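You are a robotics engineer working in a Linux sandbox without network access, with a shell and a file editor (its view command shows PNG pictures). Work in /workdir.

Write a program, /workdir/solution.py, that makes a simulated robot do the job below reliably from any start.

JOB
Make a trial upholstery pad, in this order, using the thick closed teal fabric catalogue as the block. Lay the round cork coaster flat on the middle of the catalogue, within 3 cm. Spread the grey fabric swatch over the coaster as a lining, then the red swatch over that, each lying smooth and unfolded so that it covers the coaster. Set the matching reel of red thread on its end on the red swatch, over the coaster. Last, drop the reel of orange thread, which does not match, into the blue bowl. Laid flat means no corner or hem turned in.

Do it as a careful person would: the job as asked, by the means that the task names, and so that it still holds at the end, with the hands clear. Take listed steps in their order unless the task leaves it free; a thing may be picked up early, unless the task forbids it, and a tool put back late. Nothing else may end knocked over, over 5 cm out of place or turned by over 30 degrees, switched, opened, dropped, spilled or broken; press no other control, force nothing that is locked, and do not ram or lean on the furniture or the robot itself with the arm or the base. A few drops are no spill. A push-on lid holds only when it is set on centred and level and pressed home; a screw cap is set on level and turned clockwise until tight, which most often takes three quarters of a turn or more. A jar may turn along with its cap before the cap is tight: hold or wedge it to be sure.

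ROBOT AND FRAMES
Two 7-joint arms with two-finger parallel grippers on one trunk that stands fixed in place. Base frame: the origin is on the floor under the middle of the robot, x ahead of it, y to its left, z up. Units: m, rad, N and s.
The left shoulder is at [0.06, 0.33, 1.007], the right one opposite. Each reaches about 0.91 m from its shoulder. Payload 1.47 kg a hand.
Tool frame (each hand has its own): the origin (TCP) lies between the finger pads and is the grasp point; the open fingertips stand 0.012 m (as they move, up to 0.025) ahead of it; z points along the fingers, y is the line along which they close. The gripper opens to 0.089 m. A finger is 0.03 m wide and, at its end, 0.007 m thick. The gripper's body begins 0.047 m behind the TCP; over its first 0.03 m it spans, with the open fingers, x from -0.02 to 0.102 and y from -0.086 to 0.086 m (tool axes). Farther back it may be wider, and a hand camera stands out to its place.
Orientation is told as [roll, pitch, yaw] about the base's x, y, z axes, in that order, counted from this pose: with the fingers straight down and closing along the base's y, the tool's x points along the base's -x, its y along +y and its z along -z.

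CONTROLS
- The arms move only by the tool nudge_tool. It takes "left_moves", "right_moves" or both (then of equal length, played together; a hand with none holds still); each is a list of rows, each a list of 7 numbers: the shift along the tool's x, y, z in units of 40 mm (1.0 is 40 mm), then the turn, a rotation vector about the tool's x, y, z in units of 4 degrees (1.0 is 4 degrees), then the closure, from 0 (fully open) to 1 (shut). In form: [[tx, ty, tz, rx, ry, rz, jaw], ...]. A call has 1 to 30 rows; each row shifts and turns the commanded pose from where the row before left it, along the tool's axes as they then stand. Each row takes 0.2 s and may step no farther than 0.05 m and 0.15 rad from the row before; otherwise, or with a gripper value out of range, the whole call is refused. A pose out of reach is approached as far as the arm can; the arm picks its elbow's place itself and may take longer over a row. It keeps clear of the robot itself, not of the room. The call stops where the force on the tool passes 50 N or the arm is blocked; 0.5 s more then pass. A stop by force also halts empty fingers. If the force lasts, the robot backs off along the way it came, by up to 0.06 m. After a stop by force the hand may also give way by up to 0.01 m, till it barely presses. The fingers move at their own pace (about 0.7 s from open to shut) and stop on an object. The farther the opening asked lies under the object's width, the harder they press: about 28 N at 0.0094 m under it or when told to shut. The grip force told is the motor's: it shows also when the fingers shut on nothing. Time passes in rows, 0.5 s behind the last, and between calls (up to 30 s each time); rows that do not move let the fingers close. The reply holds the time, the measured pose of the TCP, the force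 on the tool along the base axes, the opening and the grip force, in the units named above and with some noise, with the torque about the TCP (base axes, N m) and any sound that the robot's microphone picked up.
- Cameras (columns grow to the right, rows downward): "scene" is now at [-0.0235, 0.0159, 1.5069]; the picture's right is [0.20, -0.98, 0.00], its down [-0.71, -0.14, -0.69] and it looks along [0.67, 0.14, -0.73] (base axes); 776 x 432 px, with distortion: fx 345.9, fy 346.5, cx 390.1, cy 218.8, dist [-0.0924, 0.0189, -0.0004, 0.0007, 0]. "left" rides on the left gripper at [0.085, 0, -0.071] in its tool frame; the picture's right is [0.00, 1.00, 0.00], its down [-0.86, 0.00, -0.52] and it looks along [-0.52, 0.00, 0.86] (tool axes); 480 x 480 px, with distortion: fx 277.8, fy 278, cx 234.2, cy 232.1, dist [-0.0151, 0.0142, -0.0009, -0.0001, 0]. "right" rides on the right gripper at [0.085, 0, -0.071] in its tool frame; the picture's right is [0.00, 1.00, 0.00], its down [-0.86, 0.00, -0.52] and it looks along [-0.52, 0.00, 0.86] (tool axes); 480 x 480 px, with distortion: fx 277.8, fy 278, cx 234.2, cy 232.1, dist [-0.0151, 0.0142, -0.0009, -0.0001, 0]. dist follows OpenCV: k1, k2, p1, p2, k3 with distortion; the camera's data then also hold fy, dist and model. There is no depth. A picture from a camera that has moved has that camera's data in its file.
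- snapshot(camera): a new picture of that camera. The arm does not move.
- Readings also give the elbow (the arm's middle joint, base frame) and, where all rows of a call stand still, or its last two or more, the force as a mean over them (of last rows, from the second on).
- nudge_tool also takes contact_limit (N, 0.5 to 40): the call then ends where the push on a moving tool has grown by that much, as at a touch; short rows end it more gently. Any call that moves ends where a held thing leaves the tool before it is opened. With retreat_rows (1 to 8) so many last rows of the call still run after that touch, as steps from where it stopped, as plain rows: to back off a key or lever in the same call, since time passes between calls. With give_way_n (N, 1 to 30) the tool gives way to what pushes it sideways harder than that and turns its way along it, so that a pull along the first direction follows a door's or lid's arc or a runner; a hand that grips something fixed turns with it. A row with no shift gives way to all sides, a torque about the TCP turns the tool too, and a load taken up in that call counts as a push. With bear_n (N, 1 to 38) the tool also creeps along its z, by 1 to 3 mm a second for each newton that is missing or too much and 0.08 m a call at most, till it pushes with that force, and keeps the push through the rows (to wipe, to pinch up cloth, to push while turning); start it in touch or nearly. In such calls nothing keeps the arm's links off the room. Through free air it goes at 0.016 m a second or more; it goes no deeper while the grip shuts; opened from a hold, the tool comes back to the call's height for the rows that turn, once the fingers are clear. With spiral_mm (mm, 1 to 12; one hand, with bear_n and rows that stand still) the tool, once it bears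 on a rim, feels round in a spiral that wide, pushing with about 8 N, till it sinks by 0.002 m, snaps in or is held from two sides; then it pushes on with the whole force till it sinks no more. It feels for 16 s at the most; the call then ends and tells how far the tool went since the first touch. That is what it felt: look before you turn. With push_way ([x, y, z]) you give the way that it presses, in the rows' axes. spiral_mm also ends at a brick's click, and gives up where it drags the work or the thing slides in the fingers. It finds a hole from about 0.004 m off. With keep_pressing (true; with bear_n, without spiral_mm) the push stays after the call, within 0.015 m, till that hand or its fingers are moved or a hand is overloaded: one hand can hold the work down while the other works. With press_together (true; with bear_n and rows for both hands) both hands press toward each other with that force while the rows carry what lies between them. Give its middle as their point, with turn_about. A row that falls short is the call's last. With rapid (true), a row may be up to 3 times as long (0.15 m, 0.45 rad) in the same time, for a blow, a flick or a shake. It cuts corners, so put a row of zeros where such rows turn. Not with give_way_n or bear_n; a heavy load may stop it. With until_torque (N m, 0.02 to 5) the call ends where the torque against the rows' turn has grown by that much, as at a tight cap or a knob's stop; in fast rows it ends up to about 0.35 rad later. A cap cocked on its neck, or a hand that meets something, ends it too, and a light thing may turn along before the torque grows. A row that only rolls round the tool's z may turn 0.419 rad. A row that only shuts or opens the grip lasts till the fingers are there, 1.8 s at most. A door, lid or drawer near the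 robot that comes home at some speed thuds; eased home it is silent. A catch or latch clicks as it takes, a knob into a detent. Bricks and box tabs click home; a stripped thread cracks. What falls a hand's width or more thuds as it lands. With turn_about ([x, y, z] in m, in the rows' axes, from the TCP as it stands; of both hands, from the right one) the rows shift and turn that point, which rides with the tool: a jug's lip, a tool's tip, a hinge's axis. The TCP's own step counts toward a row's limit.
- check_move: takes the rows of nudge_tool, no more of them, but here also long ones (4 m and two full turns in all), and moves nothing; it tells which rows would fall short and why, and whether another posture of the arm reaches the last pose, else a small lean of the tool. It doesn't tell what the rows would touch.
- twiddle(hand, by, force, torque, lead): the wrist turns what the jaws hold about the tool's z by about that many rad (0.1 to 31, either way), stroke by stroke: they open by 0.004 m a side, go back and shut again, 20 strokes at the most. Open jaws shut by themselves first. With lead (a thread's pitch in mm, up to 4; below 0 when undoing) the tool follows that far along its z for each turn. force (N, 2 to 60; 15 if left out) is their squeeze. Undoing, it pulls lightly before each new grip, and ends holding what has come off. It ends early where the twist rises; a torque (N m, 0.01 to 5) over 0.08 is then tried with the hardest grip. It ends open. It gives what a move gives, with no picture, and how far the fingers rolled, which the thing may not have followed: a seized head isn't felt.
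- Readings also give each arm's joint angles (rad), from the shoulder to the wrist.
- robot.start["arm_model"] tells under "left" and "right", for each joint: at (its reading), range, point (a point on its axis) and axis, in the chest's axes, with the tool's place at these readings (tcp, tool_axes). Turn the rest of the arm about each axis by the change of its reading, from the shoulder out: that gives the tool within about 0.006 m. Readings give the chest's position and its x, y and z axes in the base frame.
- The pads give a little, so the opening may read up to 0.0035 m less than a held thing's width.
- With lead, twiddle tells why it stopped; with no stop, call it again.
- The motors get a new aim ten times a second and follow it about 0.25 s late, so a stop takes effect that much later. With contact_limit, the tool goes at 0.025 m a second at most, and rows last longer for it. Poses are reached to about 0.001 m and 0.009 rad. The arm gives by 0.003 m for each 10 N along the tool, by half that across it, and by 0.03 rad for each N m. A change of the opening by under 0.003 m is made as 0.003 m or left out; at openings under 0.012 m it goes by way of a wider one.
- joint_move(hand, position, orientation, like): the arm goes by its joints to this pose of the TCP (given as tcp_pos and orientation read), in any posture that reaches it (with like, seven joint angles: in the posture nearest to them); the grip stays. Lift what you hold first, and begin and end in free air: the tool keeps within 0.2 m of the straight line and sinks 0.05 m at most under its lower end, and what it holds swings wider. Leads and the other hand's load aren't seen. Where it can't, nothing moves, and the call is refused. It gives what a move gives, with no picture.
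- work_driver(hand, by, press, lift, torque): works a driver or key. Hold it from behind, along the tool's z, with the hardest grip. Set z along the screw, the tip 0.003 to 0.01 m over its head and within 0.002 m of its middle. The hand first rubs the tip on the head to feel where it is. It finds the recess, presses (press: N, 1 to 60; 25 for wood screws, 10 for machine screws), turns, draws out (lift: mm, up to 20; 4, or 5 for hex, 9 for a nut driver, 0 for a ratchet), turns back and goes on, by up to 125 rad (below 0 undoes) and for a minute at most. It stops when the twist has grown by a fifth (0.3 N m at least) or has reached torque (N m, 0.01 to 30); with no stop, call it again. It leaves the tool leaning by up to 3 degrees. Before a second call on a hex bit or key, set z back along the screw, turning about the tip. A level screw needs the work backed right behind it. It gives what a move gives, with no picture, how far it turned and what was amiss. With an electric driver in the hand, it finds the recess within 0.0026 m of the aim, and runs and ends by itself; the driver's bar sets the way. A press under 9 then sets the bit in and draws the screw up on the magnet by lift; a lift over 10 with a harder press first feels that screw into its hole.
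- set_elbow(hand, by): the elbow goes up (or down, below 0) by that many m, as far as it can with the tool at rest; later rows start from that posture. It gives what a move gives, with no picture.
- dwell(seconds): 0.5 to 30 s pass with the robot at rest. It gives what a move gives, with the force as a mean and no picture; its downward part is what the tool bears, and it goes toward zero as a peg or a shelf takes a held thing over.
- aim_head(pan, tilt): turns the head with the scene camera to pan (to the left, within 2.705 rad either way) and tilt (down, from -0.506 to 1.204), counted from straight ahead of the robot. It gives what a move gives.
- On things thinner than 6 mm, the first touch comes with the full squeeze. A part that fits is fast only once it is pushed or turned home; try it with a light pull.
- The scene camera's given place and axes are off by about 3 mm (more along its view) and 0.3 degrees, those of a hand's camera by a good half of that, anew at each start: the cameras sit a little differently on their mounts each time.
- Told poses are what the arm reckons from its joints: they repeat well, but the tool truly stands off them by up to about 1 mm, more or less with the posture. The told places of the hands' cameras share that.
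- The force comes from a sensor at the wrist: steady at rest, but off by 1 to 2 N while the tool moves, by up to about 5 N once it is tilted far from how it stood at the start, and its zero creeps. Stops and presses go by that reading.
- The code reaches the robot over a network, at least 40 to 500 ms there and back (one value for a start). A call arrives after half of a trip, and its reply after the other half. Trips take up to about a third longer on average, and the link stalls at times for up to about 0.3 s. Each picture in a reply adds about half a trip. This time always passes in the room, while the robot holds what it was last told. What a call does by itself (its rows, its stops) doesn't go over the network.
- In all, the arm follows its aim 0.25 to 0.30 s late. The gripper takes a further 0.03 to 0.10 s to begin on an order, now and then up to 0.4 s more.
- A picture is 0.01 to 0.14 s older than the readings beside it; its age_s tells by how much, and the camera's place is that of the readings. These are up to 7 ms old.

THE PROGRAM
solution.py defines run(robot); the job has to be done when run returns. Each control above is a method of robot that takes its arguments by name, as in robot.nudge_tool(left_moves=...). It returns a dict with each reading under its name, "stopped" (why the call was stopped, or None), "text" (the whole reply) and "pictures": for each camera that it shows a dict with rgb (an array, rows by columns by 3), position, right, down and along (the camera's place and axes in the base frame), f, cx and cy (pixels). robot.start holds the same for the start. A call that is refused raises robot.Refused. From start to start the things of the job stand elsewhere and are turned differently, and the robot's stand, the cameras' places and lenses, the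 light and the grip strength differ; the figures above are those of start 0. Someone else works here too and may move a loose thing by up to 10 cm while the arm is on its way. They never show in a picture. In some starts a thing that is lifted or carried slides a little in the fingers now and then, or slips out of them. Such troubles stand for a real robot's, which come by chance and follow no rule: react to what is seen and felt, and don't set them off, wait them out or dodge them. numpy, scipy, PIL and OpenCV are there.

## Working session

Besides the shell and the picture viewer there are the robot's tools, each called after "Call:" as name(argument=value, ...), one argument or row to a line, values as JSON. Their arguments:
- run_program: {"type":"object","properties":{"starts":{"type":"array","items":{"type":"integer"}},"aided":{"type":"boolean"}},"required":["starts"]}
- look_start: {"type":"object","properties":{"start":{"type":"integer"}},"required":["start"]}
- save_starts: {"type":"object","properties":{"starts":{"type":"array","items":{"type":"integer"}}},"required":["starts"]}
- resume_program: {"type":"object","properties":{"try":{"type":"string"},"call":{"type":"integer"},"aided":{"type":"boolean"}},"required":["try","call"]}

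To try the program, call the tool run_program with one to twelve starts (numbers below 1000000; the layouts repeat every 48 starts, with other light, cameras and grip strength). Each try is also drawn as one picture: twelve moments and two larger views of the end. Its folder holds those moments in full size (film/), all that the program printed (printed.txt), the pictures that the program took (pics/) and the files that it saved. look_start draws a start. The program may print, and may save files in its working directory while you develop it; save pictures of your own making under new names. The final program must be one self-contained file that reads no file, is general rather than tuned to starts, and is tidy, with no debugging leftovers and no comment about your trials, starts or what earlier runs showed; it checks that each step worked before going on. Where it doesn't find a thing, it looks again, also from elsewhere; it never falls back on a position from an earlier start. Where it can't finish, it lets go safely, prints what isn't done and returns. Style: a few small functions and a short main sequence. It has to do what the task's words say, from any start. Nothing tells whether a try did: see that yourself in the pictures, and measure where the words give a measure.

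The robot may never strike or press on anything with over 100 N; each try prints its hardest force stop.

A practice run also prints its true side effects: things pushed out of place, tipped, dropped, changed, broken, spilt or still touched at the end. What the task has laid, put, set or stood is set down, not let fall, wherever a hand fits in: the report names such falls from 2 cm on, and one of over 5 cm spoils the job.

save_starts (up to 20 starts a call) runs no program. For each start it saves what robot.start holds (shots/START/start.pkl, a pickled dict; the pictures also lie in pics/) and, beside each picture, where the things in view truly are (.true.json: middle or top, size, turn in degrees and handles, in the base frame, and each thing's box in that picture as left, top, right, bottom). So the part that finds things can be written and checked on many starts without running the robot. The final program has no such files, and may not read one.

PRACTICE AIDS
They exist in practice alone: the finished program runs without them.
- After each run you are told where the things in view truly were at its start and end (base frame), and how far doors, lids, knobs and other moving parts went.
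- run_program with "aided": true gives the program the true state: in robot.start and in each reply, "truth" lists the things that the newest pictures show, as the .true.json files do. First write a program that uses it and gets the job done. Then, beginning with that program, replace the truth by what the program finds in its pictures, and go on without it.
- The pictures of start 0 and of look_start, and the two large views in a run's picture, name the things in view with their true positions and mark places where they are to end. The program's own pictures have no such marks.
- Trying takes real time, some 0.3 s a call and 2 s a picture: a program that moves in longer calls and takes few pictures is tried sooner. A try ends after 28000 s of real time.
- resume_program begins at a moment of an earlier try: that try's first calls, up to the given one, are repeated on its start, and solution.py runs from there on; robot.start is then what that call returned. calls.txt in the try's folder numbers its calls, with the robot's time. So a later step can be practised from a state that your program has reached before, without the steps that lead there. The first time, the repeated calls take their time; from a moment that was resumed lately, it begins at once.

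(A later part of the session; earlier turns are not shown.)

```bash
cd /workdir && sed -n 800,1182p solution.py
```

```text
def peel_off(pinch):
    """Lift the pleat until the swatch hangs free."""
    pinch.arm.move(pinch_pose(pinch, -0.01, 0.15), step=0.02)


def pinch_up(pinch):
    arm = pinch.arm
    arm.bear_down(PINCH_FORCE, *[(arm.pos, arm.axes, 0.0)] * 4)
    if arm.width < 0.0014:
        raise Setback("too little cloth was pinched")
    peel_off(pinch)


def drape(pinch):
    """Land the free hem first, trail it until it is straight and lay the swatch over the pinch's middle."""
    pinch.arm.move(pinch_pose(pinch, *DRAPE[0]), step=0.02)
    pinch.arm.move(*[pinch_pose(pinch, *point) for point in DRAPE[1:]], step=0.01)


def drape_over_coaster(bench, thing, pinch):
    """Drape, and peel the swatch off again as long as it lies askew. Returns whether it lies well."""
    arm = pinch.arm
    arm.move(pinch_pose(pinch, *DRAPE[0]), step=0.02)
    correction = bench.glance(CATALOGUE, arm)
    goal = bench.ground(pinch.middle + correction) + SPRING_BACK * heading(pinch.way)
    for tolerance in 0.005, 0.006, 0.008, 0.011:
        pinch = pinch._replace(middle=pinch.middle + correction)
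        drape(pinch)
        lying = find_hem(arm.view(unseen=0.5), thing._replace(turns=30), goal, pinch.way + np.pi)
        if lying and lying.score > 0.53 and gap(lying.at, goal) < tolerance:
            return True
        peel_off(pinch)
        if not lying:
            break
        correction = goal - lying.at
    return False


def release_and_pat(arm):
    """Let the pleat go and press it flat."""
    place = arm.pos
    arm.move(*[(place, arm.axes, opening) for opening in (0.013, 0.02, 0.03, 0.04)])
    arm.shift(0.03 * UP, step=0.02)
    arm.grip(0)
    arm.move((place + 0.009 * UP, arm.axes))
    arm.touch_down(0.03, force=4.0)
    arm.move((arm.pos + 0.02 * UP, arm.axes), (arm.pos + 0.1 * UP, arm.axes, OPEN))


def four_hems(swatch):
    return [swatch._replace(turn=swatch.turn + quarter) for quarter in QUARTERS]


def true_hems(view, thing, swatch):
    """The hems of a swatch that is not flat, without the one opposite the clearest, which may be a fold."""
    hems = [find_hem(view, thing, hem.at, hem.turn) or hem._replace(score=0.0) for hem in four_hems(swatch)]
    clearest = np.argmax([hem.score for hem in hems])
    return [hems[clearest - k] for k in (0, 1, 3)]


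def layer_below(thing):
    """The step that comes before spreading this swatch, and what it lays."""
    return (lay_coaster, COASTER) if thing is GREY else (spread, GREY)


def cloth_plan(bench, thing):
    """A grid of points around a swatch, and which of them show its cloth."""
    view, middle = bench.latest_view, bench.where(thing)
    x, y = grid(0.13, CELL)
    points = middle + np.dstack([x, y, 0 * x])
    colour, _ = view.plan(view.layer(thing.patches[0].colour), middle, 0.13, CELL)
    patches = cv2.connectedComponents(np.uint8(blur(colour, 1) > 0.5))[1]
    return points, patches == 1 + np.bincount(patches[bench.outside(thing, points) < 0], minlength=2)[1:].argmax()


def choose_tip_pinch(bench, arm, cloth):
    """A pinch across one of the two tips of a doubled-up swatch, which falls open when it hangs from that."""
    middle, extra = cloth.mean(axis=0), 0.04
    first = cloth[gap(cloth, middle).argmax()]
    pinches = []
    for tip, side in product((first, cloth[gap(cloth, first).argmax()]), (0, 2)):
        way = bearing(tip - middle)
        pinches.append(Pinch(arm, side, bench.ground(tip) - (0.01 + PINCH_OFFSET + extra) * heading(way), way, extra))
    return max(pinches, key=lambda pinch: ease_of_taking(bench, pinch))


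def choose_jutting_pinch(bench, arm, thing, points, cloth):
    """A pinch that has both fingertips on the swatch where it juts out over the layer below."""
    middle = bench.where(thing)
    cloth = cloth & (bench.outside(thing, points) < 0)
    inside, outside = [CELL * cv2.distanceTransform(np.uint8(part), cv2.DIST_L2, 3) for part in (cloth, ~cloth)]
    beyond_book = bench.outside(CATALOGUE, points)
    room = np.min([inside - outside, bench.outside(layer_below(thing)[1], points),
                   np.maximum(-beyond_book, beyond_book - 0.025)], axis=0)
    plans = []
    for azimuth in AZIMUTHS:
        finger = np.round((PINCH_OPENING / 2 + 0.003) / CELL * heading(azimuth + np.pi / 2)[:2]).astype(int)
        fit = np.min([np.roll(room, k * finger, (0, 1)) for k in (-1, 0, 1)], axis=0)
        spot = bench.ground(points.reshape(-1, 3)[fit.argmax()])
        way, extra = bearing(spot - middle), gap(spot, middle) - PINCH_OFFSET
        pinch = Pinch(arm, wrap(way - azimuth) / (np.pi / 2), at_height(middle, spot[2]), way, extra)
        plans.append((5 * min(fit.max(), 0.015) + ease_of_taking(bench, pinch), pinch))
    return max(plans, key=lambda plan: plan[0])[1]


def put_back(bench, thing, pinch):
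    """Lay the held swatch in its old place, and see that the layer below has stayed."""
    pinch = pinch._replace(middle=bench.first_seen[thing.name].at)
    drape(pinch)
    release_and_pat(pinch.arm)
    bench.expect(thing, pinch.middle)
    bench.creases.append(pinch_spot(pinch))
    persist(bench, *layer_below(thing))


def plan_pinches(bench, arm, thing, level, goal):
    """How to take a swatch, and how to lay it over the coaster unless it has to be put back first.

    One that is doubled up is taken by a tip and by a hem in turn."""
    swatch = bench.seen[thing.name]
    points, cloth = cloth_plan(bench, thing)
    if bench.over(layer_below(thing)[1], swatch.at, SWATCH / 2):
        return choose_jutting_pinch(bench, arm, thing, points, cloth), None
    hems = four_hems(swatch) if level else true_hems(bench.latest_view, thing, swatch)
    take, lay = choose_pinches(bench, [arm], thing, hems, goal)
    if level or not 0.1 < cloth.sum() * (CELL / SWATCH) ** 2 < 0.65:
        return take, lay
    bench.by_tip = not bench.by_tip
    return choose_tip_pinch(bench, arm, points[cloth]) if bench.by_tip else take, None


def spread(bench, thing):
    """Lay a swatch flat over the coaster. One that lies badly goes back to its old place first."""
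    bench.where(thing)
    arm = choose_pinches(bench, bench.arms, thing, four_hems(bench.seen[thing.name]), bench.where(COASTER))[0].arm
    goal = bench.pad(arm)
    swatch = bench.locate(thing, arm, 0.25 if thing.name in bench.first_seen else None)
    flat = lies_open(bench.latest_view, thing, swatch)
    centred = bench.over(thing, goal, 0.001 - COASTER_R)
    if flat and centred and bench.latest_view.share("cork", goal, COASTER_R) < 0.02:
        return True
    level = flat and abs(bench.outside(CATALOGUE, swatch.at)) > 0.06
    take, lay = plan_pinches(bench, arm, thing, level, goal)
    reach_for_hem(take)
    if level and lay and bench.glance(thing, arm).any():
        raise Setback(f"the {thing.name} has been moved")
    pinch_up(take)
    if lay and drape_over_coaster(bench, thing, lay):
        release_and_pat(arm)
        bench.expect(thing, goal)
    else:
        put_back(bench, thing, take)
    return False


# ---------------------------------------------------------------- the reels

REEL_OPENING = 0.048
REEL_GRIP = 0.036                   # height of the grasp point over a reel's foot

# A way to take a reel. span lies between the jaws; the reel is to be set down on foot, with top
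# pointing up and the hand at one of the twists.
Grip = namedtuple("Grip", "point axes span opening foot top twists", defaults=[UP, AZIMUTHS])


def ease(bench, arm, reel, pos, axes, opening=REEL_OPENING):
    """The merit of a pose at a reel; the hand should keep away from the tall things in the swatches' row."""
    hand = pos + outline_of_hand(opening) @ axes.T
    beyond = ((hand - bench.first_seen[RED.name].at) @ heading(bench.ahead)).max() + 0.1
    return bench.merit(arm, [(pos, axes), (pos + 0.08 * UP, axes)], opening, [reel]) - 0.4 * max(beyond, 0)


def best_axes(bench, arm, reel, foot, lean, twists=AZIMUTHS):
    """The easiest way to have the hand at a standing reel, unlike those that kept snagging, and its merit."""
    options = [aim(arm.outward(foot) + twist, lean) for twist in twists]
    merits = [ease(bench, arm, reel, foot + REEL_GRIP * UP, axes)
              - 0.02 * sum(axes[:, 1] @ jaws > 0.98 for jaws in bench.snags[1:]) for axes in options]
    return options[np.argmax(merits)], max(merits)


def choose_reel_grip(bench, reel, goal):
    """The arm and the hand's axes that suit both taking a standing reel and bringing it to the goal."""
    plans = []
    for arm, (rank, lean) in product(bench.arms, enumerate(rad([40, 30, 15]))):
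        take, easy = best_axes(bench, arm, reel, bench.where(reel), lean)
        easy += best_axes(bench, arm, reel, goal, lean)[1]
        plans.append((easy - 0.01 * rank - 0.03 * gap(bench.where(reel), arm.shoulder), arm, take))
    return max(plans, key=lambda plan: plan[0])[1:]


def grasp(bench, arm, grip):
    """Come down over a reel and shut on it. Returns the grip as made."""
    arm.move((grip.point + 0.04 * UP, grip.axes, grip.opening))
    if arm.move((grip.point, grip.axes), step=0.005, contact_limit=3):
        arm.shift(0.003 * UP)
    if arm.pos[2] > grip.point[2] + 0.015:
        bench.snags.append(grip.axes[:, 1])
        raise Setback("the fingers came down on something")
    arm.grip(grip.span + 0.004)
    arm.grip(0)
    if not arm.holds(grip.span):
        raise Setback("the reel was missed")
    bench.misses, bench.snags = [], []
    return grip._replace(point=arm.pos)


def take_standing_reel(bench, arm, foot, axes):
    """Once the fingertips have come down on something, they reach less far past the reel."""
    short = 0.011 * bool(bench.snags) * heading(attitude(axes)[0])
    return grasp(bench, arm, Grip(foot + REEL_GRIP * UP - short, axes, 2 * REEL_R, REEL_OPENING, foot))


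def upper_end(bench, arm, reel, lying):
    """Look at the near or the far end of a toppled reel. Returns the direction of the end that has the hole."""
    azimuth = arm.outward(lying.at) + wrap(lying.turn - arm.outward(lying.at), np.pi)
    looks = []
    for end, lean in (-heading(azimuth), rad(35)), (heading(azimuth), rad(20)):
        axes = aim(azimuth, lean)
        looks.append((end, lying.at + 0.14 * end + 0.22 * UP - axes @ CAMERA, axes))
    end, *pose = max(looks, key=lambda look: ease(bench, arm, reel, *look[1:]))
    arm.move(*arm.sweep((arm.pos + 0.03 * UP, arm.axes), pose))
    view = arm.view()
    hole, _ = view.plan(view.layer("spot"), lying.at + REEL_R * UP + REEL_H / 2 * end, 0.004, 0.001)
    return end if hole.max() > 0.5 else -end


def lying_grips(lying, top):
    """Ways to take a toppled reel that is to be stood up with top upward, if that is given.

    From far aslant, a quarter turn of the hand does that. From above, by its ends or by one flange,
    the hand needs less room, but the reel stays lying; it is then laid across the arm's way."""
    def pose(way, lean, ahead):
        return lying.at + 0.027 * UP + ahead * heading(way), aim(way, rad(lean))

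    from_above = [(0, 0.009), (0, -0.009), (25, 0.003), (25, -0.014), (50, -0.004)]
    for quarter, (lean, ahead) in product(range(4), from_above):
        span, twists = (REEL_H, [0.0]) if quarter % 2 else (2 * REEL_R, rad([-80, 80]))
        yield Grip(*pose(lying.turn + QUARTERS[quarter], lean, ahead), span, span + 0.014, lying.at, UP,
                   AZIMUTHS if top is None else twists)
    if top is not None:
        for aslant in pose(bearing(-top), 55, -0.012), pose(bearing(top), -30, 0.01):
            yield Grip(*aslant, 2 * REEL_R, 2 * REEL_R + 0.014, lying.at + REEL_R * UP - REEL_H / 2 * top, top)


def take_toppled_reel(bench, arm, reel, lying):
    """Use the grip that has the most room, best one that stands the reel up, but a different one after a miss."""
    def kind(grip):
        return grip.span, grip.top[2], *np.sign(grip.axes[:, 2].round(1))

    def merit(grip):
        detour = grip.top[2] * (0.12 if bench.over(COASTER, lying.at, -0.03) else 0.035)
        missed = 0.04 * bench.misses.count(kind(grip))
        return ease(bench, arm, reel, grip.point, grip.axes, grip.opening) - detour - missed

    grip = max(lying_grips(lying, upper_end(bench, arm, reel, lying) if reel is RED_REEL else None), key=merit)
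    bench.misses.append(kind(grip))
    arm.move(*arm.sweep((arm.pos + 0.02 * UP, arm.axes), (grip.point + 0.11 * UP, grip.axes)))
    return grasp(bench, arm, grip)


def take_upturned_reel(bench, arm, reel, foot):
    """Take a reel that stands on its plain end; the red one so that a quarter turn lays it on its side."""
    axes, _ = best_axes(bench, arm, reel, foot, rad(55))
    back = -heading(attitude(axes)[0])
    grip = Grip(foot + REEL_GRIP * UP + 0.012 * back, axes, 2 * REEL_R, REEL_OPENING + 0.01, foot)
    if reel is RED_REEL:
        grip = grip._replace(foot=foot + REEL_H / 2 * UP - REEL_R * back, top=back)
    bench.bring(arm, foot)
    arm.move(*arm.sweep((arm.pos, arm.axes), (grip.point + 0.14 * UP, axes)))
    return grasp(bench, arm, grip)


def take_reel(bench, arm, reel, end, axes):
    """Grip a reel, aiming by the end with the hole. Returns the grip, or None if it is not where it was."""
    foot = bench.footing(bench.where(reel))
    bench.bring(arm, foot)
    hover = foot + (REEL_GRIP + 0.06) * UP - 0.04 * axes[:, 2]
    arm.move((at_height(hover, 0.95) - 0.03 * axes[:, 2], axes, REEL_OPENING), (hover, axes))
    view = arm.view()
    del bench.seen[reel.name]
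    lying = bench.note(view, reel.toppled, foot, 0.1)
    standing = view.find(end, foot, 0.035) or lying and view.find(end, lying.at, 0.02)
    if lying and not (standing and standing.score > lying.score):
        return take_toppled_reel(bench, arm, reel, lying)
    if standing:
        bench.seen[reel.name] = standing
    if standing and gap(standing.at, foot) < 0.045:
        return take_standing_reel(bench, arm, standing.at, axes)
    if gap(bench.where(reel), foot) < 0.012:
        return take_upturned_reel(bench, arm, reel, bench.where(reel))
    return None


def carry_reel(bench, arm, reel, goal, grip):
    """Bring the reel's foot to just above the goal, over the things on the way."""
    foot, top = grip.axes.T @ (grip.foot - grip.point), grip.axes.T @ grip.top
    for twists in grip.twists, AZIMUTHS:
        axes, _ = best_axes(bench, arm, reel, goal, np.arctan2(top[0], -top[2]), twists)
        end = goal - axes @ foot
        if arm.slack(end, axes) > 0:
            break
    outline = np.vstack([outline_of_hand(arm.width), foot])
    for height in max(end[2], arm.pos[2]) + np.arange(0.018, 0.15, 0.02):
        way = arm.sweep((at_height(arm.pos, height), arm.axes), (at_height(end, height), axes))
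        points = [pos + outline @ turned.T for _, (pos, turned, _) in arm.rows(way, 0.04) if pos[2] > height - 1e-6]
        if bench.clearance(np.vstack(points), [reel]) > 0.015:
            break
    arm.move(*way, (end + 0.018 * UP, axes), step=0.015)


def stand_reel(bench, reel):
    """Stand the red reel on the pad."""
    arm, axes = choose_reel_grip(bench, reel, bench.footing(bench.where(COASTER)))
    goal = bench.footing(bench.pad(arm))
    standing = bench.latest_view.find(RED_END, goal, 0.02)
    if standing:
        bench.seen[reel.name] = standing
        return True
    grip = take_reel(bench, arm, reel, RED_END, axes)
    if grip:
        carry_reel(bench, arm, reel, goal, grip)
        moved = bench.glance(CATALOGUE, arm)
        arm.shift(moved, step=0.015)
        arm.touch_down(0.035)
        bench.expect(reel, goal + moved)
        arm.let_go()
    return False


def in_bowl(view, bowl):
    """Whether something of the warm colours of the orange reel shows through the bowl's mouth."""
    return view.share("warm", bowl + BOWL_H * UP, BOWL_R - 0.012) > 0.022


def drop_reel(bench, reel):
    """Lower the orange reel into the bowl's mouth and let it go."""
    arm, axes = choose_reel_grip(bench, reel, bench.where(BOWL) + BOWL_H * UP)
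    bowl = bench.locate(BOWL, arm).at
    if in_bowl(bench.latest_view, bowl):
        return True
    grip = take_reel(bench, arm, reel, ORANGE_END, axes)
    if grip:
        carry_reel(bench, arm, reel, bowl + BOWL_H * UP, grip)
        arm.shift(bench.glance(BOWL, arm), step=0.015)
        arm.touch_down(arm.pos[2] - (TABLE + BOWL_H - 0.055 + arm.width + 0.035 * arm.axes[2, 0]))
        bench.expect(reel, arm.pos)
        arm.let_go()
    return False


# ---------------------------------------------------------------- the job

# Each step looks first and returns True if it sees its work done; else it does one round of work.
STEPS = [("lay the coaster on the catalogue", lay_coaster, COASTER),
         ("spread the grey swatch", spread, GREY),
         ("spread the red swatch", spread, RED),
         ("stand the red reel on the pad", stand_reel, RED_REEL),
         ("drop the orange reel into the bowl", drop_reel, ORANGE_REEL)]


def persist(bench, step, thing):
    for _ in range(16):
        try:
            if step(bench, thing):
                return
        except (Setback, bench.robot.Refused):
            bench.free_hands(thing)
    raise Trouble(f"the {thing.name} does not come to its place")


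def run(robot):
    bench, to_do = Bench(robot), list(STEPS)
    try:
        bench.scan(bench.survey([CATALOGUE, COASTER, GREY, RED, RED_REEL, ORANGE_REEL, BOWL]))
        while to_do:
            persist(bench, *to_do[0][1:])
            del to_do[0]
    except (Trouble, Setback, robot.Refused) as trouble:
        print(f"Stopped: {trouble}. Not done: {'; '.join(name for name, *_ in to_do)}.")
    for arm in bench.arms:
        with suppress(Setback, robot.Refused):
            bench.park(arm)
```

```bash
cd /workdir && tail -22 runs/094_start288/calls.txt | cut -c1-220; echo; grep -n -i "stop\|left the tool\|thud" runs/094_start2*/calls.txt | grep -v "stopped: None" | cut -c1-200 | awk -F: '{print $1}' | sort | uniq -c; grep -h -i "left the tool\|thud" runs/094_start2*/calls.txt | cut -c1-250 | head -20; ls runs/094_start295/pics | wc -l; ls runs/094_start295/pics | tr '\n' ' '
```

```text
146 307.4 s joint_move
147 310.7 s joint_move
148 312.6 s nudge_tool
149 312.9 s snapshot
150 316.0 s nudge_tool
151 316.2 s snapshot
152 317.8 s nudge_tool
153 320.4 s nudge_tool
154 321.6 s nudge_tool
155 322.8 s nudge_tool
156 328.9 s nudge_tool
157 329.2 s snapshot
158 330.4 s nudge_tool
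159 335.4 s nudge_tool
160 337.2 s nudge_tool
161 342.6 s nudge_tool
162 344.6 s nudge_tool
163 349.6 s joint_move
164 350.9 s nudge_tool
165 351.1 s snapshot
166 352.8 s nudge_tool
167 355.3 s joint_move

96
000_left.json 000_left.png 000_right.json 000_right.png 000_scene.json 000_scene.png 008_scene.json 008_scene.png 012_left.json 012_left.png 014_left.json 014_left.png 017_left.json 017_left.png 019_left.json 019_left.png 021_left.json 021_left.png 024_left.json 024_left.png 029_left.json 029_left.png 036_left.json 036_left.png 038_left.json 038_left.png 050_left.json 050_left.png 063_left.json 063_left.png 065_left.json 065_left.png 067_left.json 067_left.png 070_left.json 070_left.png 077_left.json 077_left.png 083_left.json 083_left.png 087_left.json 087_left.png 098_left.json 098_left.png 101_left.json 101_left.png 121_left.json 121_left.png 123_left.json 123_left.png 126_left.json 126_left.png 128_left.json 128_left.png 130_left.json 130_left.png 139_left.json 139_left.png 142_left.json 142_left.png 153_left.json 153_left.png 156_left.json 156_left.png 163_right.json 163_right.png 165_right.json 165_right.png 167_right.json 167_right.png 176_right.json 176_right.png 181_right.json 181_right.png 184_right.json 184_right.png 198_left.json 198_left.png 200_left.json 200_left.png 206_right.json 206_right.png 208_right.json 208_right.png 215_right.json 215_right.png 224_right.json 224_right.png 226_right.json 226_right.png 228_right.json 228_right.png 236_right.json 236_right.png 245_right.json 245_right.png 
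```

```bash
cd /workdir && cat tools/strip.py; cat tools/pads.py
```

```text
"""strip.py RUN from to [cols] [size]: the program's own pictures in order"""
import sys,glob,os,cv2,numpy as np
r,a,b=sys.argv[1],int(sys.argv[2]),int(sys.argv[3]); cols=int(sys.argv[4]) if len(sys.argv)>4 else 8; sz=int(sys.argv[5]) if len(sys.argv)>5 else 165
T=[]
for f in sorted(glob.glob(f'/workdir/runs/{r}/pics/*.png')):
    n=int(os.path.basename(f)[:3])
    if a<=n<=b:
        im=cv2.resize(cv2.imread(f),(sz,sz),interpolation=cv2.INTER_AREA); cv2.putText(im,os.path.basename(f)[:5],(2,12),0,0.42,(0,255,255),1); T.append(im)
while len(T)%cols: T.append(np.zeros((sz,sz,3),np.uint8))
cv2.imwrite(sys.argv[6] if len(sys.argv)>6 else '/workdir/view/t.jpg',np.vstack([np.hstack(T[i:i+cols]) for i in range(0,len(T),cols)]),[1,88])
"""pads.py RUNPREFIX: top-down crops of the pad (last lining, last red swatch, red reel) and of the bowl from a run's own pictures"""
import sys,json,os; sys.path.insert(0,'/workdir/tools')
from lib import *
import cv2
tiles=[]
for r in runs(*sys.argv[1:]):
    best={}
    for f in sorted(glob.glob(f'/workdir/runs/{r}/pics/*.json')):
        if 'scene' in f or os.path.basename(f).startswith('000'): continue
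        p=json.load(open(f)); 
        if not os.path.exists(f[:-5]+'.png'): continue
        p={k:(np.array(v) if isinstance(v,list) else v) for k,v in p.items()}; p['rgb']=cv2.imread(f[:-5]+'.png')[...,::-1]
        if p['position'][2]<0.98: continue
        v=S.View(p,np.array([0.18,-0.3,5.1]),0.0888); eye=p['position']; d=p['along']*np.cos(0.27)-p['down']*np.sin(0.27)
        spot=eye+d*(0.75-eye[2])/d[2]
        n=int(os.path.basename(f)[:3])
        b=v.find(S.CATALOGUE,spot,0.06)
        if not b: continue
        mid=S.at_height(b.at,0.783)
        g,red,w=v.share('grey',mid,0.045),v.share('red',mid,0.045),v.find(S.RED_END,S.at_height(mid,0.786),0.02)
        kind='reel' if w else 'red' if red>0.5 else 'grey' if g>0.5 else None
        if not kind: continue
        x,y=S.grid(0.115,0.115/104); c,s=np.cos(b.turn),np.sin(b.turn)
        px=v.pixels(mid+np.dstack([-(x*c-y*s),-(x*s+y*c),0*x]))
        im=cv2.remap(np.ascontiguousarray(p['rgb'][...,::-1]),px,None,cv2.INTER_CUBIC)
        cv2.putText(im,f"{r[-3:]} #{n}",(3,13),0,0.45,(0,255,255),1)
        best[kind]=im
    tiles+=[best.get(k,np.zeros((209,209,3),np.uint8)) for k in ('grey','red','reel')]
while len(tiles)%6: tiles.append(np.zeros((209,209,3),np.uint8))
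cv2.imwrite('/workdir/view/t.jpg',np.vstack([np.hstack(tiles[i:i+6]) for i in range(0,len(tiles),6)]),[1,90])
```

```bash
cd /workdir && python3 tools/strip.py 094_start295 63 160 5 250 view/s295.jpg; python3 tools/strip.py 094_start288 149 167 4 300 view/s288.jpg
```

```text
(no output)
```

View /workdir/view/s295.jpg

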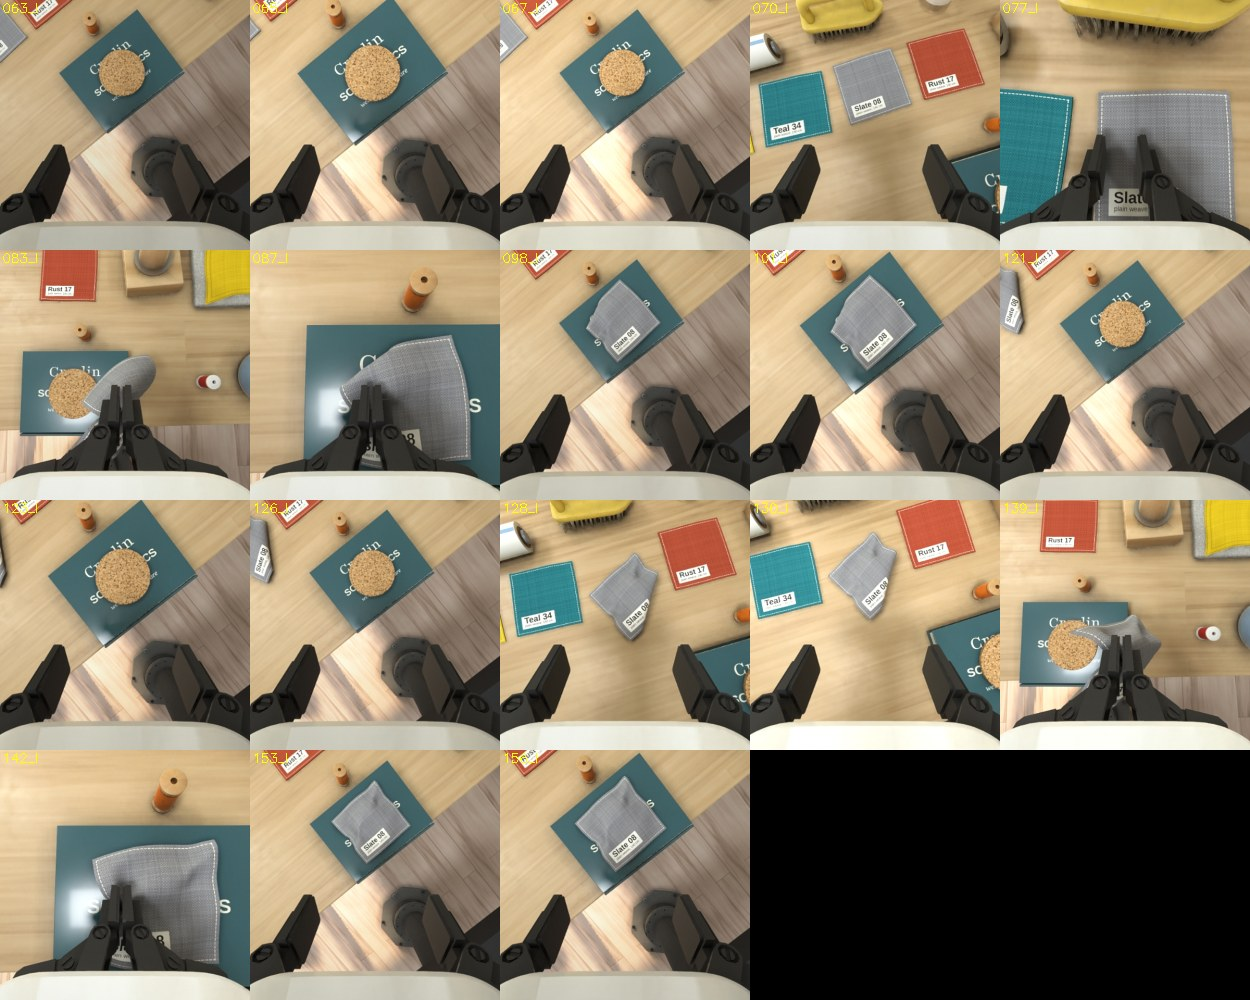

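View /workdir/view/s288.jpg

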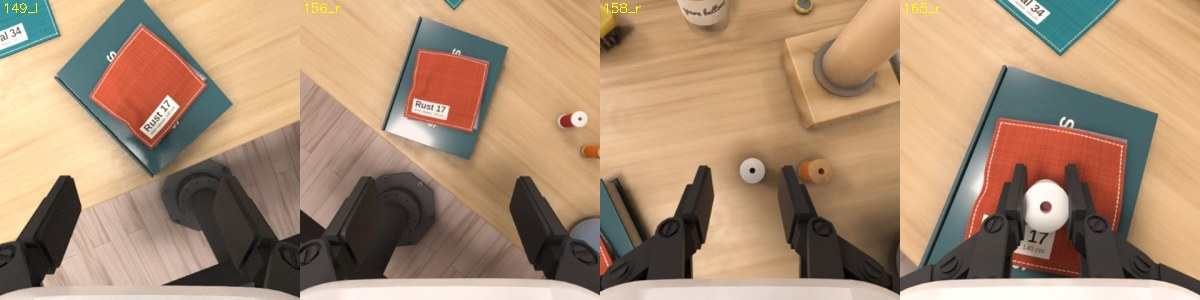

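```bash
cd /workdir && python3 - <<'E'
import cv2,numpy as np,glob
a=cv2.imread('runs/094_start295/pics/156_left.png')[30:270,150:390]
fs=sorted(glob.glob('runs/094_start295/pics/*.png'))
b=cv2.imread('runs/094_start295/pics/200_left.png')[30:270,130:370]
c=cv2.imread('runs/094_start295/pics/206_right.png')[30:270,130:370]
cv2.imwrite('view/t.jpg',np.hstack([cv2.resize(x,None,fx=1.8,fy=1.8,interpolation=cv2.INTER_CUBIC) for x in (a,b,c)]))
E
python3 tools/strip.py 094_start288 166 300 7 185 view/s288.jpg
```

```text
(no output)
```

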